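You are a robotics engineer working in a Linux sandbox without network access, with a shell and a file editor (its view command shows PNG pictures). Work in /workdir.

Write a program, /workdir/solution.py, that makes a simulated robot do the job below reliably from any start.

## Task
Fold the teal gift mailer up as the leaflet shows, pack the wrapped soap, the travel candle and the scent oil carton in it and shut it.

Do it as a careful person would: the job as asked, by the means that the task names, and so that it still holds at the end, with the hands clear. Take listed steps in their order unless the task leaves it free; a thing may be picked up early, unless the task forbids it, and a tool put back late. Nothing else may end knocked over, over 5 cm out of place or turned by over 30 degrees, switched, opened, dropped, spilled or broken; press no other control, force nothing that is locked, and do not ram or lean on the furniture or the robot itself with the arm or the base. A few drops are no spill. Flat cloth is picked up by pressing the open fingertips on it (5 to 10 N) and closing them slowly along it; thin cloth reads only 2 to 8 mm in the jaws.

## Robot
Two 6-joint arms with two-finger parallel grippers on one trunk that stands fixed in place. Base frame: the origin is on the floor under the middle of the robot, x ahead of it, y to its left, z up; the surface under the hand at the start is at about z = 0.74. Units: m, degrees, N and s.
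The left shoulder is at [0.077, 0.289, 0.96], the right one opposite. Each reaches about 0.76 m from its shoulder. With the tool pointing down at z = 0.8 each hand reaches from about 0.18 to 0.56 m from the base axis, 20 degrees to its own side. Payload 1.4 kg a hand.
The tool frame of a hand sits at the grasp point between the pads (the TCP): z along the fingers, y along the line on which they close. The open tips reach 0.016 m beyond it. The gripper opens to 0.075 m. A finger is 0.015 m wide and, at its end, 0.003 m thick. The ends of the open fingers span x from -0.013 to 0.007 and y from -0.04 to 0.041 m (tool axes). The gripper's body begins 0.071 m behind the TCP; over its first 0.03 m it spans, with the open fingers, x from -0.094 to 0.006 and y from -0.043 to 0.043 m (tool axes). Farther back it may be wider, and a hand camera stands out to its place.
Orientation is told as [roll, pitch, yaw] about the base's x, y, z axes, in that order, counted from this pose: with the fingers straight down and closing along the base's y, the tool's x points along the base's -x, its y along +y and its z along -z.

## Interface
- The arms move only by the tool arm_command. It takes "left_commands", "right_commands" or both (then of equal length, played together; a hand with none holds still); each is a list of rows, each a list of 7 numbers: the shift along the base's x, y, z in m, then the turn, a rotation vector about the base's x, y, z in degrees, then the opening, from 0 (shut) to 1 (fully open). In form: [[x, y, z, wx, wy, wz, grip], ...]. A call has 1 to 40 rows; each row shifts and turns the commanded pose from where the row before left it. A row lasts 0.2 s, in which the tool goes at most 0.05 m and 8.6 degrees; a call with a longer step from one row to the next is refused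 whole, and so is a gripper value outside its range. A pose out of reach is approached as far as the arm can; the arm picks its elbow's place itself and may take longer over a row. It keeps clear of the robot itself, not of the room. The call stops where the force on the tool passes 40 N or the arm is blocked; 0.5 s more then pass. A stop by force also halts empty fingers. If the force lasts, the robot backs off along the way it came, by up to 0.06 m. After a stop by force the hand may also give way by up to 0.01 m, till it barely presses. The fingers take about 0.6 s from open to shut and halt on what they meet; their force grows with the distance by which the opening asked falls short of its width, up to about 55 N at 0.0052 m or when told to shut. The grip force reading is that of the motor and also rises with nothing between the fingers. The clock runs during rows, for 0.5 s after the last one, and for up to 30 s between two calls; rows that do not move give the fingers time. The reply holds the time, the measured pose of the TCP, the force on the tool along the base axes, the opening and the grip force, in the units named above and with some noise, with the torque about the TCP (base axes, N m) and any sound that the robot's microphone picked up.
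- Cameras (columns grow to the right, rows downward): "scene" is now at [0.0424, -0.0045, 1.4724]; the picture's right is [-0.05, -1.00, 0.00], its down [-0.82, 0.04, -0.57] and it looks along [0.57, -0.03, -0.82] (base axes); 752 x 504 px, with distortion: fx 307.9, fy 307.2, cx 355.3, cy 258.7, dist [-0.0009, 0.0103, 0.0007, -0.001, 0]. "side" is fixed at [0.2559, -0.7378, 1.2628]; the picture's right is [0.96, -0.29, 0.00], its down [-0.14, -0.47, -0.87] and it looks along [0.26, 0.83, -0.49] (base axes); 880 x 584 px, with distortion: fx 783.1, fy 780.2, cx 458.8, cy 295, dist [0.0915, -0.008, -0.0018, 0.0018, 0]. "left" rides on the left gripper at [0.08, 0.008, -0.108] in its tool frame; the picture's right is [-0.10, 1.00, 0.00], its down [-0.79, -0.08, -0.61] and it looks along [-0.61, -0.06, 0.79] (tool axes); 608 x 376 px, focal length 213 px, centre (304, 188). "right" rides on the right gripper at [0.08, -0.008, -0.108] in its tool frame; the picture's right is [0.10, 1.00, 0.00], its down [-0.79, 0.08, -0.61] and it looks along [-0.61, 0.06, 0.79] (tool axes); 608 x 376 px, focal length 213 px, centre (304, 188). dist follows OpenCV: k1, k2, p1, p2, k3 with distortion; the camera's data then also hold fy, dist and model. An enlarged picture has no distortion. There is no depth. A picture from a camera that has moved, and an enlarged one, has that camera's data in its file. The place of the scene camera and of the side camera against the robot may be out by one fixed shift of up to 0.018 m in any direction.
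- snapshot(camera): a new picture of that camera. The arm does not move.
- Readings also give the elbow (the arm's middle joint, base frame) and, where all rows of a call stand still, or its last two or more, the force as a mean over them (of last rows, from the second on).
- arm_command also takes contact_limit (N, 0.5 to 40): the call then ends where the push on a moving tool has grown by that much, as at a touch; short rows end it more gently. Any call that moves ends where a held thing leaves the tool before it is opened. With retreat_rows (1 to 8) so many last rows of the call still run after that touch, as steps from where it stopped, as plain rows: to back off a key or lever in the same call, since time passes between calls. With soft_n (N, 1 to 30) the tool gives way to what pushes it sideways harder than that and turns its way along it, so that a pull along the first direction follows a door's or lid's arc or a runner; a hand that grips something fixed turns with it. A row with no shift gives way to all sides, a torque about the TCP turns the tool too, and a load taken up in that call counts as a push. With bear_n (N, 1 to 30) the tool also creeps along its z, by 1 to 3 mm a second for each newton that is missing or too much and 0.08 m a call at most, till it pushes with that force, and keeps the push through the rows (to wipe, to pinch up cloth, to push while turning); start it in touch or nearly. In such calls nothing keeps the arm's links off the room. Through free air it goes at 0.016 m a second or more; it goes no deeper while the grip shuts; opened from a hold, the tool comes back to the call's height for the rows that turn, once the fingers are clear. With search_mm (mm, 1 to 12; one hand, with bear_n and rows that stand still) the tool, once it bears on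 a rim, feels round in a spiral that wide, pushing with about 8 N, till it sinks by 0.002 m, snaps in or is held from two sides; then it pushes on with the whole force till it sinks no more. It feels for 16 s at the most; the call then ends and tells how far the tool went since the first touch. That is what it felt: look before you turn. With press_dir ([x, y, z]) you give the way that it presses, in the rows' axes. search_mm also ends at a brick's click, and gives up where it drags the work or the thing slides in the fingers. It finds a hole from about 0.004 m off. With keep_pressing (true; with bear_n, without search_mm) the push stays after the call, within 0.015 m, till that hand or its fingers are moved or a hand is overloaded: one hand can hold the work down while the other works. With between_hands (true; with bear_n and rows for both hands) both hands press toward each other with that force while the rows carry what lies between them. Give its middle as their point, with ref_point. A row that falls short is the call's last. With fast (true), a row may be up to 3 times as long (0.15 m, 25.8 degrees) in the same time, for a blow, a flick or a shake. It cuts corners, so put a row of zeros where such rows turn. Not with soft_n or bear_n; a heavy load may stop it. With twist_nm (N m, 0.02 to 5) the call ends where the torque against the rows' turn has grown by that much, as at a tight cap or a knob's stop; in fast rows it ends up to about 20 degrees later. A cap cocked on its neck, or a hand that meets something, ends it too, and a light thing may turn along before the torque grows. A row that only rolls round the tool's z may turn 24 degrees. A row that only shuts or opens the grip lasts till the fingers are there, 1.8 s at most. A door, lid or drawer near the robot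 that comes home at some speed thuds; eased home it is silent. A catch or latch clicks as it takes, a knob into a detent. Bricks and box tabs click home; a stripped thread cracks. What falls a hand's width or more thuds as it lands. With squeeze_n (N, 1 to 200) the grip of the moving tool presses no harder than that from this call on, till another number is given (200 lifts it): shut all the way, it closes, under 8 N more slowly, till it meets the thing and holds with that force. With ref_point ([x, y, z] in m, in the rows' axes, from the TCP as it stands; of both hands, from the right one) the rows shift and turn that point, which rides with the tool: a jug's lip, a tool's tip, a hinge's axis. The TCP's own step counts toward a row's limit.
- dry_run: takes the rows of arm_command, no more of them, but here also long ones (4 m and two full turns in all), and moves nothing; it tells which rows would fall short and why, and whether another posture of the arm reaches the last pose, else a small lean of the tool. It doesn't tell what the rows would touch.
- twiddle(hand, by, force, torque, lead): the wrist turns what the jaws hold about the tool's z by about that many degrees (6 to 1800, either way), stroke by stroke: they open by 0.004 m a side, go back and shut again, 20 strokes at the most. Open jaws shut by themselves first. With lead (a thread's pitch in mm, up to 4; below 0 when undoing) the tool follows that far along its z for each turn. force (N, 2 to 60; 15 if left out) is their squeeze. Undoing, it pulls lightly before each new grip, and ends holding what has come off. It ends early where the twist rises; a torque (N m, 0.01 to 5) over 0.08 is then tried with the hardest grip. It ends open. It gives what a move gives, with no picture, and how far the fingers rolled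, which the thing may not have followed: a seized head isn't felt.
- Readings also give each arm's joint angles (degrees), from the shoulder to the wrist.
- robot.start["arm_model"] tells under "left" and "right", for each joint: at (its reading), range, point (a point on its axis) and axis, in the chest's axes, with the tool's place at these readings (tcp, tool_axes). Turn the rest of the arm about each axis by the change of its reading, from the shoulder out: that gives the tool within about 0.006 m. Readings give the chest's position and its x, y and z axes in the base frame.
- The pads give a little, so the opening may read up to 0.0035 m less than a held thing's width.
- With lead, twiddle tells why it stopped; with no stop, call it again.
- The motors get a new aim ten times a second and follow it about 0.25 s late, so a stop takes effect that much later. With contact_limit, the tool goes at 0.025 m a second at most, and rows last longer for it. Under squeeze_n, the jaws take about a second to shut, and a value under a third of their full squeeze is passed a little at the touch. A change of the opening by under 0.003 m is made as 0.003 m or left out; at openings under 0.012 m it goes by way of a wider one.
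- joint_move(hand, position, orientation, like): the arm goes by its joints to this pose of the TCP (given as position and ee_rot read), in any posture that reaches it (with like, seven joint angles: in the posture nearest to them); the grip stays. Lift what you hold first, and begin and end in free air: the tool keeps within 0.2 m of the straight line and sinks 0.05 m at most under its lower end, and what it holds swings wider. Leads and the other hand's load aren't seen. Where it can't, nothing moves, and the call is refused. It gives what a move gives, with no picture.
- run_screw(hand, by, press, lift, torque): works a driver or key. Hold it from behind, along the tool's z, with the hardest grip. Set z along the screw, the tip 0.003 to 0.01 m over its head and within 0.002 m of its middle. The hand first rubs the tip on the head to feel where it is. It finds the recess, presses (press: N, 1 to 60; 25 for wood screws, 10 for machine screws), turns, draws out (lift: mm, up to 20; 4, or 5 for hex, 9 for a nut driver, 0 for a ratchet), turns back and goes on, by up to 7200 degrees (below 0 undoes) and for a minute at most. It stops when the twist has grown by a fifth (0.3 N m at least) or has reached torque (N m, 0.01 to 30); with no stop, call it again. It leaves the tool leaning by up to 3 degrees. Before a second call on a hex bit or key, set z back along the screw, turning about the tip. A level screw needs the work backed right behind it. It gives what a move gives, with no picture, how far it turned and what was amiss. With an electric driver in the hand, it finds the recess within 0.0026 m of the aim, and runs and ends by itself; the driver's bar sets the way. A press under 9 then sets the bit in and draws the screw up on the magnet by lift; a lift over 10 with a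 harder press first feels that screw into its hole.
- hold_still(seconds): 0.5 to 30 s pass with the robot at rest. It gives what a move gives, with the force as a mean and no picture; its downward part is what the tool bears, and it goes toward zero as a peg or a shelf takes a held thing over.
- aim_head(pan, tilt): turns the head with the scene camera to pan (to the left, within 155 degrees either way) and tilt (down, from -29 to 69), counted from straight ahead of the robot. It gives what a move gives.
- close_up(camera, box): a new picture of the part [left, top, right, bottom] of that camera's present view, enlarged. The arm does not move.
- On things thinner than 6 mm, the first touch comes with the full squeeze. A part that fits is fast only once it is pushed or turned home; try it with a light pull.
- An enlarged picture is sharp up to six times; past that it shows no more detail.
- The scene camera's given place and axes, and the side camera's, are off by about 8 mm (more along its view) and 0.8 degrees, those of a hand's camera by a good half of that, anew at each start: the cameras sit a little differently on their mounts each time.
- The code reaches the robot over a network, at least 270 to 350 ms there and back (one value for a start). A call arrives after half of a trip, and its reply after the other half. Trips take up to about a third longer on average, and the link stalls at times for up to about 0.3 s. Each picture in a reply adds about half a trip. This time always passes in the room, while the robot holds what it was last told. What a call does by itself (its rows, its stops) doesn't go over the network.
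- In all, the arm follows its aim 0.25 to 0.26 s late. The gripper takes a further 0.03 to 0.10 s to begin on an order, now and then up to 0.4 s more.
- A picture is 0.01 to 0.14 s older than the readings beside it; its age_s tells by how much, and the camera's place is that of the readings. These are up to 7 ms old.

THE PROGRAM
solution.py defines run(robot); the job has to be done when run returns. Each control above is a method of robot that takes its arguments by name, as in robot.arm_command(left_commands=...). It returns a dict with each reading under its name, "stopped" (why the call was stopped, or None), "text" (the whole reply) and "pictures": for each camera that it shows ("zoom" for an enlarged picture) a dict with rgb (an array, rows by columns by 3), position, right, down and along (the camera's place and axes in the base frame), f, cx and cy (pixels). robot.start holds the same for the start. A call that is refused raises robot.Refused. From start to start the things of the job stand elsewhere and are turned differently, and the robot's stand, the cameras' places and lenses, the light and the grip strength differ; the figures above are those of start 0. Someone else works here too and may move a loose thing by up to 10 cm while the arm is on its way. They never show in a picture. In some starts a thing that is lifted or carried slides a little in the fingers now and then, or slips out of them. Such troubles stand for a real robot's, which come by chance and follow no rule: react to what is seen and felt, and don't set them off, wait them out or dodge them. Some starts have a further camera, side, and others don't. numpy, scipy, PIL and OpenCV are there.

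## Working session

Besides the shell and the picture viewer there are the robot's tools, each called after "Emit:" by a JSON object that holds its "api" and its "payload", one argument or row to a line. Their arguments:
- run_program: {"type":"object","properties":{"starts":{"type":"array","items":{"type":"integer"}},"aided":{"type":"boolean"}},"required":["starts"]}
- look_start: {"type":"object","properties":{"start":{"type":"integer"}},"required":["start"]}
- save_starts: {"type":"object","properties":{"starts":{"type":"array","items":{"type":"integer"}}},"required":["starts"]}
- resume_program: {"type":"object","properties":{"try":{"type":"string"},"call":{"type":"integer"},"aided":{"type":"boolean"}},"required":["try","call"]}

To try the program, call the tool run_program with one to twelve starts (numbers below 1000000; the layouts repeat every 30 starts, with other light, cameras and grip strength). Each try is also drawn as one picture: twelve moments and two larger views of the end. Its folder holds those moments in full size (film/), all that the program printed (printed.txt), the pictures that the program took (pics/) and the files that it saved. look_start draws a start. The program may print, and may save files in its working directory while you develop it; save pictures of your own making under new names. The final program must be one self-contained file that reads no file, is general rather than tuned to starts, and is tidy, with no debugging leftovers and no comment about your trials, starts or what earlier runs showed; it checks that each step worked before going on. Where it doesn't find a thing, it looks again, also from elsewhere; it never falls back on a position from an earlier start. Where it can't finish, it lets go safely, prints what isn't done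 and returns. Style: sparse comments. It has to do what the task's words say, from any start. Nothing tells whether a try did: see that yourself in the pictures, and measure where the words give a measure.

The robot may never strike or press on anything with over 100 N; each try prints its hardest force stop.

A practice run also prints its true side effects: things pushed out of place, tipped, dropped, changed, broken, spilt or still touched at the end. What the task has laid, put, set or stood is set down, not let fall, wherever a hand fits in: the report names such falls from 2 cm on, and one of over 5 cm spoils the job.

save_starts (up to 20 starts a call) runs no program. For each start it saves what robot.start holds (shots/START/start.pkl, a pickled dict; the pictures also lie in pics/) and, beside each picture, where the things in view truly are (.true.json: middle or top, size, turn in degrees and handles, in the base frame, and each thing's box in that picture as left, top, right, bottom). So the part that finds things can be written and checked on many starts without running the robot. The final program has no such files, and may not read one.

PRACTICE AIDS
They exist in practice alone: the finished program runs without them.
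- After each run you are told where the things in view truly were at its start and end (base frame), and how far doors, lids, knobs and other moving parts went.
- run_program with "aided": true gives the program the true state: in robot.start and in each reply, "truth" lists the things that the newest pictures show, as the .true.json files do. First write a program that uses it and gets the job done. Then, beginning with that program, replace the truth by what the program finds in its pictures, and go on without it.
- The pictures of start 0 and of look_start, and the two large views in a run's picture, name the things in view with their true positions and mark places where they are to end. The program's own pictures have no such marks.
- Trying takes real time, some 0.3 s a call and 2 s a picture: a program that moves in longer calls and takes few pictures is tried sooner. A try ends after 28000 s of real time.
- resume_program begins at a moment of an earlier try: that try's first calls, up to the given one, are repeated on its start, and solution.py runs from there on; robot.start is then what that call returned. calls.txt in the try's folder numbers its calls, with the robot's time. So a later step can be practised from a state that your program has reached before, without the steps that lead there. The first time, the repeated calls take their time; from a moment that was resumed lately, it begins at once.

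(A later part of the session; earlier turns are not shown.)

View /workdir/pics/m1.png

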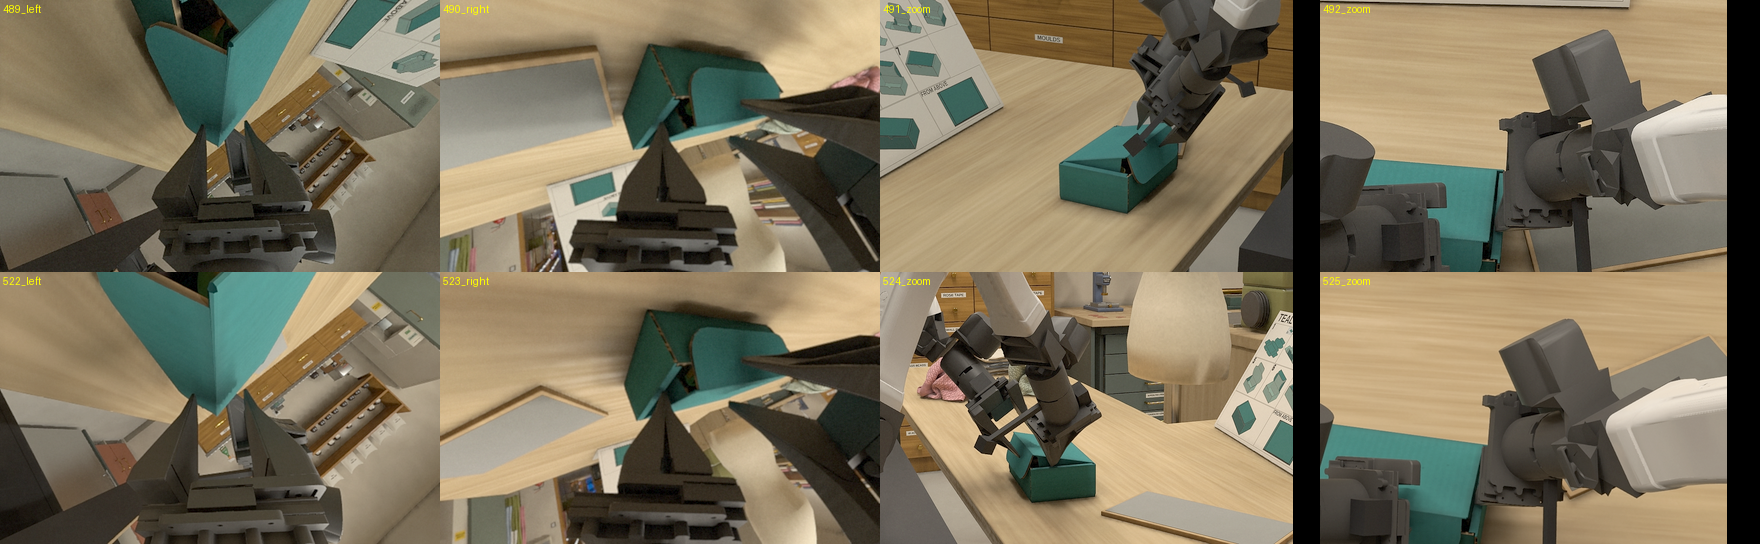

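```bash
cd /workdir && cp -r src src_ctx15 && cat off.py rec.py | head -70 && sed -n '/^def read_creases/,/^def /p;/^def read_lid/,/^def /p' src/d.py && cat runs/086_start125/pics/182_zoom.json | tr -d '\n '
```

```text
import glob
for f in sorted(glob.glob('/workdir/src/?.py'))+['/workdir/src/dev.py']: exec(open(f).read())
class R0: pass
def job(place=(403,180,7),start=0,cls=None):
    r=R0(); r.start=pickle.load(open(f'/workdir/shots/{start}/start.pkl','rb')); r.truth={}
    j=(cls or Job)(r); j.mailer=Mailer(place); return j
def low(w): return round(cloud(w)[-(cloud(w)-w.tip)@w.rot[:,2]>20][:,2].min()-TABLE)
PL=((406,188,8),(430,240,5),(400,280,5),(400,90,5))
def depth(w,m,name,sign=1):
    R,t=m.frames()[name]; p=PANELS[name]; L=(cloud(w)-t)@R; ins=(L[:,:2]@p.normals.T-p.limits).max(1)<0
    z=L[ins,2] if sign>0 else CARD-L[ins,2]
    z=z[z<40]
    return round(float(z.max())) if len(z) else -99
def review(j,side,fn,angles,state,name,places=PL,below=6):
    """fn(m,angle)->(mailer, Way)"""
    for a in angles:
        mg=[]
        for p in places:
            j.mailer=Mailer(p).folded(state); mm,w=fn(j.mailer,a); mg.append(round(j.hands.arms[side].margin(w)))
        g=panel_gaps(w,mm,below,12); g.pop(short(name),None)
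        print(f'   {a}: {mg} low {low(w)} in {depth(w,mm,name)}',g)
def search(j,sides,fn,angles,state,backs,asides,rolls,places=PL,top=4,ignore=()):
    """fn(m,side,angle,rot)->(mailer,name,Way)"""
    for a in angles:
        res=[]
        for b in backs:
            for s in asides:
                for r in rolls:
                    side=sides[0]; m=Mailer(places[0]).folded(state); mm,name,w=fn(m,side,a,m.rot@posture(b,side*s,side*r))
                    g=panel_gaps(w,mm,20,14); [g.pop(short(n),None) for n in (name,*ignore)]
                    cl=min([v[0] for v in g.values()]+[20,low(w)]); d=depth(w,mm,name)
                    if cl<1 or d>14: continue
                    mg=99
                    for side in sides:
                        for p in places:
                            if mg<0: break
                            m=Mailer(p).folded(state); w=fn(m,side,a,m.rot@posture(b,side*s,side*r))[2]; mg=min(mg,j.hands.arms[side].margin(w))
                    res.append((round(min(mg/1.5,cl,16-d)),(b,s,r),round(mg),round(cl),d))
        res.sort(key=lambda t:-t[0]); print(a,res[:top])
from off import *
VERBOSE[0]=0
def record(j,fn,below=10,smin=12,every=1):
    """Run fn with ideal hands; print margin, panel gaps and hand gap for the waypoints."""
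    h=j.hands; cur={s:j.home(s) for s in SIDES}; log=[]
    def move(paths,**k):
        for s,p in paths.items():
            for w in (p if isinstance(p,list) else [p]):
                for f in (0.5,1):
                    t,r=between((cur[s].tip,cur[s].rot),(w.tip,w.rot),f); log.append((s,w.but(tip=t,rot=r),cur[-s],f))
                cur[s]=w; h.gaps[s]=w.gap
    h.move=move; h.pose=lambda s:(cur[s].tip,cur[s].rot); h.tip=lambda s:cur[s].tip; h.trim=lambda s:0; h.gap=lambda s:9.0; j.untouched=False
    m=j.mailer.folded({}); fn()
    worst=min((round(h.arms[s].margin(w)),i) for i,(s,w,o,f) in enumerate(log) if f==1)
    gaps={}
    for i,(s,w,o,f) in enumerate(log):
        for k,v in panel_gaps(w,m,below,smin).items(): gaps[NAME[s][0]+k]=min(gaps.get(NAME[s][0]+k,(99,)),(*v,i))
    hg=min((round(hand_gap(w,o)),i) for i,(s,w,o,f) in enumerate(log[::2]))
    print('  margin',worst,'hands',hg,'of',len(log),gaps)
    return log
BOX={**locked(LEFT),**locked(RIGHT),'front':89,'back':90}
def read_creases(mailer, view, creases):
    """Fit the mailer's place and creases to a picture, searching for panels that are not where expected."""
    def settled(start, reaches, names):
        fit_edges(start, view, reaches, place=(3, 3, 1.5), creases={name: 8 for name in names})
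        return start

    def merit(m):
        return agreement(m, view)[0] - sum(min(abs(m.angles[n] - expected[n]), 60) for n in creases) / 10

    expected, shifted = mailer.angles, find_mailer(view, mailer, range(-9, 10, 3), 45)[0]
    mailer = max((settled(m.folded({}), [14, 9, 5, 3, 2], creases) for m in (mailer, shifted)), key=merit)
    for name in creases:
        group = [n for n in carried_by(name) if n in creases]
        if set(agreement(mailer, view)[1]) & set(carried_by(name)):
            starts = [{name: angle} for angle in range(-30 * (len(group) == 1), MOST.get(name, 121), 12)]
            if name[0] == 'outer':
                starts += [{(n, name[1]): k * angle for n, angle in ROLL.items()} for k in np.arange(0, 1.01, 0.1)]
            mailer = max([mailer] + [settled(mailer.folded(s), [14, 7, 3], group) for s in starts], key=merit)
    return settled(mailer, [4, 2, 2], creases)


def read_lid(mailer, view):
def read_lid(mailer, view):
    """The angles of lid and tuck flap in a hand's picture from aside."""
    def settled(lid, tuck):
        shape, seen = mailer.folded({'lid': lid, 'tuck': tuck}), copy.copy(view)
        creases = {'lid': 3, 'tuck': 8} if tuck < 80 else {'lid': 3}
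        fit_edges(shape, seen, [10, 8, 5, 3, 2], camera=(0.7, 3), creases=creases)
        return agreement(shape, seen)[0], shape.angles['lid'], shape.angles['tuck']

    starts = [(90, 88), (84, 92), (77, 99), (70, 107)] + [(lid, 60) for lid in range(6, 75, 8)]
    return max(settled(*start) for start in starts)[1:]


def find_mailer(view, mailer, turns, reach):
{"position":[0.0344,0.0083,1.4649],"right":[0.1021,-0.9948,0.0],"down":[-0.8617,-0.0884,-0.4996],"along":[0.497,0.051,-0.8663],"f":1131.4,"cx":562.2,"cy":352.7,"age_s":0.026}
```

```bash
cd /workdir && wc -l src/*.py && cat mk.sh fin.sh r.sh rr.sh && cat src/dev.py
```

```text
    66 src/a.py
   239 src/b.py
    77 src/base0.py
   124 src/c.py
   278 src/d.py
   148 src/dev.py
    70 src/e.py
   189 src/f.py
   210 src/g.py
   324 src/h.py
   237 src/i.py
   186 src/j.py
   118 src/k.py
    46 src/kin0.py
  2312 total
cd /workdir; cat $(ls src/?.py) src/dev.py - > solution.py; python3 -m py_compile solution.py && echo built
cd /workdir; cat src/?.py | grep -v '# dev$' | sed 's/except Halted as why:$/except Halted:/' | python3 -c "
import sys,re
s=sys.stdin.read(); s=re.sub(r'\n+(# -{20,})',r'\n\n\n\1',s); print(s.rstrip())" > solution.py; python3 -m py_compile solution.py && echo final built; python3 -m pyflakes solution.py 2>/dev/null
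# usage: sh r.sh TRY CKNAME 'python statements before work' 'steps'
sh mk.sh <<F
def run(robot):
    j=resume(robot,Job,'$1','$2')
    $3
    try: j.look(j.mailer); ${4:-j.work(j.folding_steps); j.work(j.packing_steps); j.work(j.closing_steps)}
    except GiveUp as e: print('GIVEUP',e)
    except Stop: return
    dev_end(j)
F
# usage: sh rr.sh "TRY:CK TRY:CK ..." 'setup' 'steps'
sh mk.sh <<F
def run(robot):
    j=resume(robot,Job,*pick_ck(robot,'$1'))
    $2
    try: j.look(j.mailer); ${3:-j.work(j.folding_steps); j.work(j.packing_steps); j.work(j.closing_steps)}
    except GiveUp as e: print('GIVEUP',e)
    except Stop: return
    dev_end(j)
F
# ======== dev harness
import pickle, os, glob, time
np.set_printoptions(suppress=True, precision=1, linewidth=220)
def say(*a): print(*[round(float(x),1) if isinstance(x,(float,np.floating)) else x for x in a])
class Counted:
    def __init__(s,robot,n=0): s._r=robot; s.start=robot.start; s.Refused=robot.Refused; s.n=n; s.truth={t['name']:t for t in robot.start.get('truth',[])}; s.clock=0; s.last={}
    def __getattr__(s,k):
        f=getattr(s._r,k)
        def g(**kw):
            s.n+=1; r=f(**kw); s.clock=r.get('clock',s.clock); s.last=r
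            s.truth.update({t['name']:t for t in r.get('truth',[])})
            odd=[f'{a}: {v}'[:200] for a,v in r.items() if a not in ('stopped','text','clock','chest position','chest axes','head pan, tilt','truth','pictures') and not a.startswith(('left_','right_')) and 'joints allow' not in a and 'stops so far' not in a and not a.startswith('stopped')]
            pass
            if (odd or r.get('stopped')) and k not in('dry_run','snapshot','close_up'): print('  !',s.n,k,r.get('stopped'),odd)
            return r
        return g
def plain(o): return {k:v for k,v in vars(o).items() if k not in('robot','hands','arms','scene','mailer','rgb','teal','card','colours','table','goods','last_look')}
def ck(j,name):
    st={k:v for k,v in j.hands.state.items() if k!='pictures'}
    pickle.dump(dict(n=j.robot.n,job=plain(j),hands={**plain(j.hands),'state':st,'goals':{s:vars(w) for s,w in j.hands.goals.items()}},arms={s:plain(a) for s,a in j.hands.arms.items()},scene=plain(j.scene),mailer=plain(j.mailer),table=plain(j.table),goods=[plain(g) for g in getattr(j,'goods',[])],truth=j.robot.truth),open(f'ck_{name}.pkl','wb'))
    print(f'== {name} call {j.robot.n} t={j.robot.clock:.0f}')
def new(cls,d): o=cls.__new__(cls); vars(o).update(d); return o
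def pick_ck(robot,cks):
    def t(c):
        tr,name=c.split(':'); n=pickle.load(open(f'/workdir/runs/{tr}/ck_{name}.pkl','rb'))['n']
        return abs([float(l.split()[1]) for l in open(f'/workdir/runs/{tr}/calls.txt') if l.split()[0]==str(n)][0]-robot.start['clock'])
    return min(cks.split(),key=t).split(':')
def resume(robot,cls,tr,name):
    d=pickle.load(open(f'/workdir/runs/{tr}/ck_{name}.pkl','rb')); r=Counted(robot,d['n']); r.truth={**d['truth'],**r.truth}
    j=new(cls,d['job']); j.robot=r; j.hands=new(Hands,d['hands']); j.hands.robot=r; vars(j.hands).setdefault('goals',{}); j.hands.arms={s:new(Arm,a) for s,a in d['arms'].items()}
    for a in j.hands.arms.values(): a.limits=np.maximum(a.range.T+[[2],[-2]],vec(-180,-180,STRAIGHT_ELBOW,-180,-180,-180))
    j.hands.goals={s:new(Way,w) for s,w in j.hands.goals.items()}
    vars(j).setdefault('tabs',{1:0,-1:0}); vars(j).setdefault('pried',set()); j.scene=new(View,d['scene']); j.mailer=new(Mailer,d['mailer'])
    if 'table' in d: j.table=new(Table,d['table'])
    if d.get('goods'): j.goods=[new(Good,g) for g in d['goods']]
    return j
TN={'front':'front wall','back':'back wall','lid':'lid','tuck':'tuck flap'}
for _s in SIDES:
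    for _a,_b in (('front ear','front ear'),('back ear','back ear'),('outer','outer wall'),('top','wall top'),('inner','inner wall'),('wing','lid wing')): TN[_a,_s]=NAME[_s]+' '+_b
def short(n): return n if isinstance(n,str) else NAME[n[1]][0].upper()+''.join(w[:2] for w in n[0].split())
def true_angles(j): return {k:j.robot.truth['teal gift mailer '+v]['now'] for k,v in TN.items() if 'teal gift mailer '+v in j.robot.truth}
def true_place(j):
    m=j.robot.truth['teal gift mailer']; return vec(1e3*m['centre'][0],1e3*m['centre'][1],m['yaw']+90)
def fmt(a): return ' '.join(f'{short(k)}={v:.0f}' for k,v in a.items() if abs(v)>1.6)
from scipy.spatial import cKDTree
def hand_cloud(gap):
    P=[]
    for s in np.r_[0:30:3,30:82:5]:
        x0=np.interp(s,[0,47,70],[-8,-48,-94]); y1=np.interp(s,[0,26,69],[2.2,7,24.5])
        for x in np.linspace(x0,6.5,max(3,int((6.5-x0)/5))):
            for y in (0,y1): P+=[(x,gap/2+y,16-s),(x,-gap/2-y,16-s)]
    for s in (81,98,115):
        for x in np.linspace(-97,7,12):
            for y in np.linspace(-43,43,10): P.append((x,y,16-s))
    for s in range(115,270,12):
        for a in range(0,360,20): P.append((-44+(30 if s<210 else 42)*cos(a),(30 if s<210 else 42)*sin(a),16-s))
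    for k in np.linspace(0,1,8): P+=[(7+70*k,y,16-112-25*k) for y in(-10,10)]
    for x in (72,92,112):
        for y in(-24,0,24):
            for s in(120,140,160): P.append((x,y,16-s))
    return np.array(P)-TIP
def cloud(w): return hand_cloud(w.gap)@w.rot.T+w.tip
def hand_gap(a,b): return cKDTree(cloud(a)).query(cloud(b))[0].min()
def panel_gaps(w,m,below=8,smin=0):
    C=cloud(w); C=C[-(C-w.tip)@w.rot[:,2]>=smin]; out={}
    for n,(R,t) in m.frames().items():
        p=PANELS[n]; L=(C-t)@R; d=np.hypot(np.maximum((L[:,:2]@p.normals.T-p.limits).max(1),0),np.maximum(abs(L[:,2]-CARD/2)-CARD/2,0))
        if d.min()<below: out[short(n)]=(round(float(d.min()),1),int(-(C[d.argmin()]-w.tip)@w.rot[:,2]))
    return out
def now(j,s): return Way(*j.hands.pose(s),j.hands.gap(s))
VERBOSE=[1]; SHOWN={}
def news(j):
    a=true_angles(j); out={k:v for k,v in a.items() if abs(v-SHOWN.get(k,0))>0.8}; SHOWN.update(out)
    return ' '.join(f'{short(k)}={v:.0f}' for k,v in out.items())
def tr(j,tag,*sides,fresh=False):
    if not VERBOSE[0]: return
    m=j.mailer; h=j.hands; hg=hand_gap(*[Way(*h.told[s],h.gaps[s]) for s in SIDES])
    if fresh and j.robot.truth: j.picture_of(m)
    print(' ',tag,' '.join(f'{NAME[s][0]}:{m.local(h.tip(s)).round()} F{h.force(s)@m.rot}' for s in sides),'|',news(j),'|',true_place(j) if j.robot.truth and fresh else '',f'HANDS {hg:.0f}' if hg<40 else '')
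def trace(j,tag,side,way):
    if VERBOSE[0]>1: tr(j,f'{tag} lag {(way.tip-j.hands.tip(side))@j.mailer.rot}',side,fresh=VERBOSE[0]>2)
def true_good(j,g):
    t=j.robot.truth[g.name]; off=j.offset
    g.foot=vec(1e3*t['centre'][0]+off[0],1e3*t['centre'][1]+off[1],1e3*t['foot_top_z'][0]); g.heading=t['yaw']+off[2]
STOP=[None]; CHEAT=[0]; TRIES=[99]
class Stop(Exception): pass
LOUD={}
def dev_step(j,key,n):
    if LOUD: VERBOSE[0]=LOUD.get(key[0],1)
    if n>=TRIES[0]: raise Stop()
    name=key[0]+''.join(c for c in key[1][:24] if c.isalpha() or c=='-')[:8]+str(n)
    if name==STOP[0]: ck(j,name); raise Stop()
    ck(j,name)
def fresh_angles(j):
    seen={t['name'] for t in j.robot.last.get('truth',[])}
    return {k:v for k,v in true_angles(j).items() if 'teal gift mailer '+TN[k] in seen}
def dev_keep(j,view,m,before,creases):
    d=dict(view=plain(view),rgb=view.rgb.astype('uint8'),place=m.place.copy(),prior=dict(m.angles),before=dict(before.angles),creases=creases)
    if j.robot.truth: d.update(true=true_angles(j),fresh=list(fresh_angles(j)),true_place=true_place(j))
    pickle.dump(d,open(f'look_{j.robot.n:03d}.pkl','wb'))
SEEN={}
def dev_seen(j,m,view,share,count):
    ch={k:v for k,v in m.angles.items() if abs(v-SEEN.get(k,0))>2.5}; SEEN.update(ch)
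    out=f'  look {j.robot.n} {m.place} {share:.2f}/{count} '+' '.join(f'{short(k)}={v:.0f}' for k,v in ch.items())
    if j.robot.truth:
        ta=fresh_angles(j); bad={k:v for k,v in ta.items() if abs(v-m.angles[k])>3}
        out+=f' | off {m.place-true_place(j)} '+' '.join(f'{short(k)} {m.angles[k]:.0f}!={v:.0f}' for k,v in bad.items())
        if CHEAT[0]: m.angles.update({k:v for k,v in ta.items() if abs(v-m.angles[k])>CHEAT[0]})
    print(out)
def skeleton(j,s,w):
    a=j.hands.arms[s]; q=a.aim(w)[0]; _,_,J,P=a.true(q); ax=J[3:].T
    seg=[(P[2]+30*EZ,P[3]),(P[3]-25*ax[3],P[3]+25*ax[3]),(P[3],P[4]),(P[4]-40*ax[4],P[4]+25*ax[4]),(P[5],w.tip+w.rot@vec(-42,0,-125))]
    return np.vstack([np.linspace(p,r,10) for p,r in seg])
def arm_gap(j,wl,wr):
    A,B=skeleton(j,LEFT,wl),skeleton(j,RIGHT,wr); D=np.linalg.norm(A[:,None]-B[None],axis=2)-76; i,k=np.unravel_index(D.argmin(),D.shape)
    x=min(cKDTree(A).query(cloud(wr))[0].min(),cKDTree(B).query(cloud(wl))[0].min())-38
    return f'{D.min():.0f}({i/10:.1f},{k/10:.1f})/{x:.0f}/{hand_gap(wl,wr):.0f}'
def wrist_gaps(j,s,w,m,below=20):
    C=skeleton(j,s,w)[10:40]; out={}
    for n,(R,t) in m.frames().items():
        p=PANELS[n]; L=(C-t)@R; d=np.hypot(np.maximum((L[:,:2]@p.normals.T-p.limits).max(1),0),abs(L[:,2]))-38
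        if d.min()<below: out['w'+short(n)]=round(float(d.min()))
    return out
def goods_truth(j): return {n:t for n,t in j.robot.truth.items() if 'mailer ' not in n}
def dev_found(j,v,missing):
    pickle.dump(dict(view=plain(v),rgb=v.rgb.astype('uint8'),truth=goods_truth(j),place=j.mailer.place),open(f'goods_{j.robot.n:03d}.pkl','wb'))
    out=[]
    for g in j.goods:
        if g in missing: out.append('MISSING'); continue
        t=j.robot.truth.get(g.name); o=f'{j.mailer.local(g.foot).round()}/{wrap(g.heading-j.mailer.place[2],180):.0f}'
        if t:
            tm=Mailer(true_place(j)); o+=f" err{(j.mailer.local(g.foot)-tm.local(vec(*(1e3*np.array(t['centre'][:2])),1e3*t['foot_top_z'][0]))).round()}"+(f" TILT{t['tilt']}" if t['tilt']>3 else '')
        out.append(o)
    print('  goods',*out)
def dev_hand(j,g):
    v=j.hand_view(RIGHT)
    pickle.dump(dict(view=plain(v),rgb=v.rgb.astype('uint8'),truth=goods_truth(j),good=plain(g)),open(f'hand_{j.robot.n:03d}.pkl','wb'))
def dev_film(j):
    try: j.robot.snapshot(camera='side')
    except Exception as e: pass

def dev_end(j):
    if j.mailer is not None: ck(j,'end')
    if j.robot.truth: print('END',fmt(true_angles(j)))
def probe(j,side,way,d):
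    h=j.hands; a=h.arms[side]; poses=[h.told[side]]+[a.read(a.aim(w)[1])[:2] for w in [way.but(120*EZ-60*d),way.but(-60*d)]+[way.but(k*d) for k in range(0,60,5)]]
    rows=[[*(difference(p,q)/[1e3,1e3,1e3,1,1,1]).tolist(),float(way.gap/75)] for p,q in zip(poses,poses[1:])]
    print('PROBE',j.robot.dry_run(**{NAME[side]+'_commands':rows})['text'][:300])
```

```bash
cd /workdir && cat src/h.py
```

```text
# ---------------------------------------------------------------- making the box

# How the hand stands (lean back, lean aside, roll) at each angle of an ear, stroke by stroke.
FRONT_STROKE = [(-70, 15, 15, -60), (-30, 15, 35, -60), (30, 22, 40, -60), (90, 15, 40, -60), (150, 3, 40, -60)]
FIRST_BACK_STROKE = [(-20, 12, 45, 0), (50, 20, 45, 0), (90, 20, 45, 8)]
LAST_BACK_STROKE = [(90, 35, 42, -90), (125, 32, 35, -90)]


def locked(side):
    """The creases that a finished side wall fixes."""
    own = {**ROLL, 'front ear': 90, 'back ear': 90}
    return {'front': 88, 'back': 88, **{(name, side): angle for name, angle in own.items()}}


class Builder(Handler):
    def __init__(self, robot):
        super().__init__(robot)
        self.pried = set()

    def pry_front(self):
        rot = self.stance(LEFT, [(0, a, -90) for a in (0, 12, -12)], (-80, 50), 27)
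        self.pry(LEFT, 'front', (-108.7, 50), 60, rot, 32 if self.mailer.angles['front'] < 4 else 40)

    def scoop(self, point, roll=15.0, force=(0, 0, 0)):
        """The open left hand, lying low, with its lower fingertip at a point."""
        rot = self.mailer.rot @ slant(LEFT, 25, 22) @ turn(EZ, roll)
        return Way(point + rot[:, 1] * FULL_GAP / 2 * np.sign(rot[2, 1]), rot, FULL_GAP, force)

    def raise_back(self):
        """Pressing the bent front flap flat tips the rest of the blank up, and a finger gets under the lid."""
        m, hands = self.mailer, self.hands
        spot, rot = m.at(-88, -30, CARD), self.stance(RIGHT, [(20, -35, 90), (30, -40, 90)], (-88, -30), 8)
        self.travel(RIGHT, pressing(spot + (10 + 40 * sin(m.angles['front'])) * EZ, rot))
        self.untouched = False
        hands.move({RIGHT: [pressing(spot, rot), pressing(spot, rot, 8)]}, step=8)
        self.travel(LEFT, self.scoop(m.at(120, 165, 17)), height=150)
        hands.move({LEFT: [self.scoop(m.at(145, 110, 17)), self.scoop(m.at(157, 85, 25))]}, step=15)
        tr(self, 'under', LEFT, RIGHT, fresh=True)  # dev
        self.lift_off(RIGHT)
        self.hold(RIGHT, (-25, -30), [(30, -35, 90), (35, -40, 90)], 16)

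        def at(angle):
            normal = m.way(-sin(angle), 0, cos(angle))
            return self.scoop(m.at(54 + 104 * cos(angle), 85, 104 * sin(angle)), 0.55 * angle + 7, 2 * normal)

        hands.move({LEFT: [at(a) for a in (30, 50, 70, 90)]}, step=15, rest=1)
        tr(self, 'raised', LEFT, RIGHT, fresh=True)  # dev
        hands.move({LEFT: [at(a) for a in (75, 60, 45, 30)] + [at(30).but(m.way(-25, 100, 30), force=0 * EZ)]}, step=20)
        self.lift_off(RIGHT, height=15)
        m.angles['back'] = 40

    def before_front(self, rest):
        """The left fingertip's path on the outside of the front wall."""
        m = self.mailer
        rot = self.stance(LEFT, [(b, 20, -90) for b in (30, 25, 20, 15)], (-112, 42))
        lean = np.degrees(np.arctan2(rot[:, 2] @ m.way(1, 0, 0), -rot[2, 2]))

        def at(angle, extra=0.0, clear=0.0):
            radius = np.interp(angle, (15, 45, 100, 140), (47, 45, 45, 43))
            clear += (54.6 - radius) * np.tan(np.radians(np.clip(100 - lean - angle, 0, 60)))
            push = (moment('front', angle, rest) + 27 * max(0, angle - 134)) / radius
            draw = push * np.interp(angle, (30, 70), (0.7, 0))
            return behind(m.folded({'front': angle}), 'front', (-54.1 - radius, 42), rot, push + extra, draw, clear)

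        start = at(rest, clear=6)
        start.tip[2] = max(start.tip[2], TABLE + jut(rot, -EZ) + 2)
        self.travel(LEFT, start.but(m.way(-6, 0, 0)))
        return at

    def fold_front(self, peak=154):
        self.hold(RIGHT, (20, -35), [(10, -45, 0), (18, -45, 0), (25, -45, 0)], 22)
        rest = self.mailer.angles['front']
        at = self.before_front(rest)
        self.sweep(LEFT, at, [*np.linspace(rest, 130, int((130 - rest) / 20) + 2), (130 + peak) / 2, peak])
        tr(self, 'peak', LEFT, RIGHT, fresh=True)  # dev
        self.hands.move({LEFT: [at(a) for a in (140, 130, 115, 100)] + [at(88, 0, 12)]}, step=15)
        self.lift_off(LEFT, height=50)
        self.lift_off(RIGHT, height=60)
        self.mailer.angles['front'] = rest_after(peak)

    def behind_lid(self, angle, extra=0.0, rest=999.0, slid=0.0):
        """The left fingertip behind the lid, with the back wall at this angle; slid takes it down onto the wall."""
        m, radius = self.mailer, 106 - 63 * slid
        toward, rise = np.interp(angle, (60, 110), (25, 10)), np.interp(angle, (60, 110), (22, 33)) + 27 * slid
        push = (moment('back', angle, rest) + 27 * max(0, angle - 134)) / radius
        return behind(m.folded({'back': angle}), 'back', (54.1 + radius, 76 - 14 * slid),
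                      m.rot @ slant(LEFT, toward, rise), push + extra)

    def reach_behind_lid(self):
        start = self.behind_lid(self.mailer.angles['back'] - 14)
        self.travel(LEFT, start.but(-90 * start.rot[:, 2]))
        self.untouched = False
        self.hands.move({LEFT: start}, step=20)

    def fold_back(self, peak=152):
        m, rest = self.mailer, self.mailer.angles['back']
        self.hold(RIGHT, (-15, -122), [(0, -40, 0), (10, -45, 0)], 22)
        self.reach_behind_lid()
        self.sweep(LEFT, lambda a, extra: self.behind_lid(a, extra, rest), np.linspace(rest, 126, 4), most=1)
        self.hands.move({LEFT: [self.behind_lid(124, 0, 68, k) for k in (0.25, 0.5, 0.75, 1)]}, step=12, rest=1)
        self.sweep(LEFT, lambda a, extra: self.behind_lid(a, extra, 68, 1), [124, 134, (134 + peak) / 2, peak])
        tr(self, 'peak', LEFT, RIGHT, fresh=True)  # dev
        ways = [self.behind_lid(a, 0, 86, 1) for a in (140, 130, 115, 100, 85)]
        self.hands.move({LEFT: ways + [ways[-1].but(m.way(25, 0, 0)), ways[-1].but(m.way(25, 120, 60))]}, step=18)
        self.lift_off(RIGHT)
        m.angles['back'] = rest_after(peak)

    def stroke_ear(self, name, stroke, peak, room=10):
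        m, side = self.mailer, name[1]
        rest, (angles, *leans) = m.angles[name], np.array(stroke).T

        def at(angle, rest, clear=0.0):
            back, aside, roll = (np.interp(angle, angles, lean) for lean in leans)
            point = (71 * np.sign(PANELS[name].outline[0, 0]), 126 * side)
            return behind(m.folded({name: angle}), name, point, m.rot @ posture(back, side * aside, side * roll),
                          moment(name, angle, rest) / 36, 0, clear)

        start, after = at(min(rest, 75) - 8, rest, clear=room), max(rest, rest_after(peak))
        self.travel(side, start.but(m.way(0, 45 * side, 45)), height=70)
        self.untouched = False
        self.hands.move({side: [start] + [at(a, rest) for a in np.arange(peak, rest - 8, -12)[::-1]]}, step=15, rest=1)
        tr(self, f'ear {peak:.0f}', side, fresh=True)  # dev
        ways = [at(after + k * (peak - after), after, c) for k, c in ((0.7, 0), (0.4, 2), (0.1, 6), (-0.1, 10))]
        self.hands.move({side: ways + [ways[-1].but(m.way(0, 55 * side, 55))]}, step=20)
        m.angles[name] = after

    def hold_panel(self, side):
        self.hold(side, (0, 125 * side), [(b, a * side, -90 * side) for b, a in ((15, 25), (20, 40))], 20)

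    def fold_ears(self, side, least=82):
        angles, front, back = self.mailer.angles, ('front ear', side), ('back ear', side)
        if angles['outer', -side] < 20:
            self.hold_panel(-side)
        else:
            self.grip_wall(-side, 12)
        if angles[back] < 25:
            self.stroke_ear(back, FIRST_BACK_STROKE, 86)
        if angles[front] < least:
            self.stroke_ear(front, FRONT_STROKE, 164, room=17)
        if angles[back] < least:
            self.stroke_ear(back, LAST_BACK_STROKE, 164)
        self.withdraw(-side)

    def square_walls(self):
        """Nudge the front and back wall upright, so that the ears lie under the side walls' tops."""
        m = self.mailer
        self.hold_panel(RIGHT)
        self.reach_behind_lid()
        ways = [self.behind_lid(a, 0, 78) for a in (80, 90, 98, 98, 88, 76, 68)]
        self.hands.move({LEFT: ways + [ways[-1].but(m.way(0, 120, 30))]}, step=15)
        self.hands.move({LEFT: Way(m.at(-110, 200, 130), m.rot @ posture(20, 20, -90))})
        at = self.before_front(m.angles['front'])
        self.hands.move({LEFT: [at(85), at(96, 1), at(96, 1), at(88), at(78, 0, 10)]}, step=8)
        self.lift_off(LEFT, RIGHT, height=50)
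        m.angles.update(front=85, back=85)

    def pry_side(self, side, top=35):
        """Lift the free edge of a side panel. Beside a raised lid, the hand has to lean and keep to the front."""
        m, name = self.mailer, ('inner', side)
        edges = ({27: (-10, 208.8), 21: (-27, 211.2), 34: (-10, 208.8), 15: (-32, 211.2)} if m.angles['back'] > 25
                 else {lean: (0, 208.8) for lean in (8, -3, 18, 28, -14)})

        def margin(option):
            hand, lean = option
            return min(self.hands.arms[hand].margin(pressing(
                m.at(edges[lean][0], y * side, z), m.rot @ turn(PANELS[name].axis, rock) @ posture(lean), 27))
                for y, z, rock in ((178, 9, 0), (174, 20, top)))

        hand, lean = first_fit([(hand, lean) for lean in edges for hand in (side, -side)], margin)
        self.pry(hand, name, edges[lean] * vec(1, side), 60, m.rot @ posture(lean), top)
        m.angles[name] = 12
        self.pried.add(side)

    def rolling(self, side, angle, lean):
        """The finger that rolls a side wall over. The angle is that of the inner wall against the table."""
        m = self.mailer
        outer, top, inner = ((name, side) for name in ('outer', 'top', 'inner'))
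        first = m.angles[top] + m.angles[inner]
        wall = np.clip(angle - first - np.interp(angle - first, (0, 30), (0, 15)), m.angles[outer], 90)
        strip = np.clip(angle - wall - m.angles[inner] - 10, m.angles[top], 80)
        shape = m.folded({outer: wall, top: strip, inner: angle - wall - strip})
        reach = np.interp(angle, (min(first, 30), 55), (38, 17))
        rot = m.rot @ posture(np.interp(angle, (55, 110), (15, lean)),
                              side * np.interp(angle, (55, 110, 170), (45, 25, 0)))
        way = behind(shape, inner, (0, (155.1 + reach) * side), rot)
        push = np.interp(angle, (115, 130), (1.4, 4.6))
        gap = np.interp(angle, (115, 150), (0, 1)) * max(0, 110 - side * m.local(way.tip)[1])
        return way.but(side * gap / 2 * rot[:, 1], gap=gap,
                       force=push * m.way(0, -side * sin(min(angle, 180)), cos(min(angle, 180))))

    def astride(self, side, lean, gap, height, down=0.0, clear=0.0):
        """Open jaws on both sides of a side wall, the outer finger close to it."""
        m = self.mailer
        return Way(m.at(0, side * (94.6 + clear - gap / 2), height), m.rot @ posture(lean), gap, -down * EZ)

    def shearing(self, side, lean, tilt, along=-5.0, height=17.0, squeeze=36.0):
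        """Jaws shut on a side wall and tilted toward the box, which drives the inner wall down."""
        m = self.mailer
        rot = m.rot @ turn(EX, side * tilt) @ posture(lean)
        return Way(m.at(along, 85 * side, height) + side * rot[:, 1] * (4.5 * cos(tilt) + 20 * sin(tilt)), rot, 0,
                   -16 * EZ, m.way(side * squeeze * 35 * min(1, tilt / 3), 0, 0))

    def wall_lean(self, side):
        return self.easiest(side, (27, 33, 39), lambda b: [self.shearing(side, b, tilt) for tilt in (0, 17)])

    def hold_base(self, side):
        """Bear on the base, with the hand leaning between the front wall and the lid."""
        m, out = self.mailer, 40 if self.tabs[side] else 56
        spots = [(m.at(75 * sin(back) / cos(back) - 46, out * side, CARD), m.rot @ posture(back, aside * side))
                 for back, aside in ((23, 15), (19, 17), (15, 20), (32, 20))]
        self.press({side: self.easiest(side, spots, lambda spot: [pressing(*spot, 18)])}, 18)

    def shear_home(self, side, lean, squeeze):
        """With the jaws astride a rolled wall: reach down, pinch it, drive the tabs into their slots and let go."""
        m, hands, others = self.mailer, self.hands, self.hands.clicks - self.tabs[side]
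        down, self.untouched = 1.0, False
        for _ in range(7):
            hands.move({side: self.astride(side, lean, 32, 21, down)}, step=6, rest=1)
            tr(self, f'down {down:.1f} {hands.gap(side):.1f}', side, fresh=True)  # dev
            high = m.local(hands.tip(side))[2] - 21
            if -5 < high < 4:
                break
            down = down + min(0.25 * high, 2) if high > 0 else min(down, 1) + 0.15 * high
        try:
            hands.move({side: [self.astride(side, lean, gap, 21, 1) for gap in (28, 24, 20, 16)]}, step=6)
            hands.move({side: self.astride(side, lean, 9, 21, 1).but(gap=0)}, squeeze_n=squeeze, rest=5)
            along, _, height = m.local(hands.tip(side))
            tr(self, f'pinched {hands.gap(side):.1f}', side, fresh=True)  # dev
            if not 6 < hands.gap(side) < 14:
                raise Halted('the side wall is not in the jaws')
            m.angles.update(locked(side))
            if hands.tip(-side)[2] < TABLE + 50:
                self.park(-side)
            for tilt in (0, 9, 14, 18, 22):
                hands.move({side: self.shearing(side, lean, tilt, along, height, squeeze)}, step=5, rest=1)
                tr(self, f'tilt {tilt} {hands.gap(side):.1f}', side, fresh=True)  # dev
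                if hands.clicks - others >= 2:
                    break
        finally:
            self.tabs[side] = hands.clicks - others
        if not self.tabs[side]:
            # A wall that has not locked springs against the jaws, and would take the box up with them.
            tilt = 0
            hands.move({side: self.shearing(side, lean, 0, along, height).but(force=-3 * EZ)}, step=5)
            self.hold_base(-side)
        loose = self.shearing(side, lean, tilt, along, height, 0).but(force=-2 * EZ)
        hands.move({side: [loose.but(gap=gap) for gap in (0, 14 + tilt, 18 + tilt)] + [
            self.astride(side, lean, *step) for step in ((36, 30, 0, 6), (44, 60, 0, 12), (60, 125, 0, 15))]},
            step=12, squeeze_n=200)

    def roll_over(self, side, lean):
        """Get a fingertip under the pried edge and roll the side panel up and over."""
        m, hands, first = self.mailer, self.hands, self.mailer.rolled(side)
        start = self.rolling(side, first, lean).but(force=0 * EZ)
        if first < 30:
            start.tip = m.at(0, 197 * side, jut(start.rot, -EZ))
            outside = start.but(m.way(0, 22 * side, 0))
            self.travel(side, outside.but(7 * EZ))
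            hands.move({side: outside.but(-6 * EZ)}, step=6, rest=1)
            say('   table', hands.tip(side)[2] - start.tip[2])  # dev
            start.tip[2] = outside.tip[2] = min(hands.tip(side)[2], start.tip[2] + 5) + 2.5
            hands.move({side: [outside.but(4 * EZ), outside, start]}, step=10)
            tr(self, 'under', side)  # dev
        else:
            self.travel(side, start.but(m.way(0, 25 * side * sin(first), -25 * cos(first))), height=130)
            hands.move({side: start}, step=10)
        self.pried.discard(side)
        hands.move({side: [self.rolling(side, a, lean) for a in np.arange(195, first + 4, -7.8)[::-1]]}, step=15)
        tr(self, 'rolled', side, fresh=True)  # dev
        if m.local(hands.tip(side))[2] < 43:
            raise Halted('the side panel has not come along')

    def roll_again(self, side, lean):
        """Raise a curled side panel that has sprung back with the outer finger, and bend it in with the inner one."""
        m, name = self.mailer, ('outer', side)
        first = m.angles[name]

        def at(wall, tilt, gap, down=0.0, clear=0.0):
            rot = m.rot @ turn(EX, -side * tilt) @ posture(lean * (1 - tilt / 100))
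            way = behind(m.folded({name: wall}), name, (0, 136 * side), rot, 2 * (not clear), 0, clear)
            return way.but(-side * gap / 2 * rot[:, 1], gap=gap, force=way.force - down * EZ)

        start = at(first, 47, 75, clear=10)
        self.travel(side, start.but(-60 * start.rot[:, 2]), height=150)
        rising = [at(a, 47, np.interp(a, (60, 90), (75, 62))) for a in np.linspace(first, 90, 5)]
        self.hands.move({side: [start, *rising, at(90, 30, 50, 1), at(90, 15, 42, 3), at(90, 5, 38, 4)]}, step=10)

    def flatten_wing(self, side):
        """Bend a wing back, out of the way of the rising side panel."""
        m, name = self.mailer, ('wing', side)
        rest = max(12, m.angles[name])

        def at(angle, push=0.0, clear=0.0):
            shape = m.folded({name: angle, 'lid': m.angles['lid'] - 3 * push})
            return behind(shape, name, (168, 116 * side), m.rot @ slant(side, 70, 35), -push, 0, -clear)

        start = at(rest, clear=25)
        self.travel(side, start.but(-40 * start.rot[:, 2]), height=140)
        self.hands.move({side: [start] + [at(a, 2.4) for a in np.linspace(rest, -0.6 * rest - 4, 5)]}, step=10, rest=2)
        tr(self, 'wing', side, fresh=True)  # dev
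        away = at(rest / 2, clear=15)
        self.hands.move({side: [away, away.but(-50 * away.rot[:, 2]), away.but(m.way(-40, 100 * side, 25))]}, step=20)
        m.angles[name] = 0

    def roll_side(self, side):
        m, lean = self.mailer, self.wall_lean(side)
        self.hold_base(-side)
        if m.angles['wing', side] > (2 if self.tabs[-side] else 25):
            self.flatten_wing(side)
        if m.angles['top', side] + m.angles['inner', side] < 65:
            self.roll_over(side, lean)
            self.hands.move({side: self.astride(side, lean, 36, 44, 2, 8)}, step=5)
        else:
            self.roll_again(side, lean)
        tr(self, 'bent', side, fresh=True)  # dev
        self.hands.move({side: self.astride(side, lean, 33, 33, 2, 1)}, step=5)
        self.shear_home(side, lean, 36)

    def seat_side(self, side):
        """Another go at the tabs of a wall that stands but has not clicked home."""
        lean = self.wall_lean(side)
        self.travel(side, self.astride(side, lean, 32, 80, 0, 10), height=110)
        self.hands.move({side: self.astride(side, lean, 32, 30, 0, 10)}, step=12)
        self.shear_home(side, lean, 55)
```

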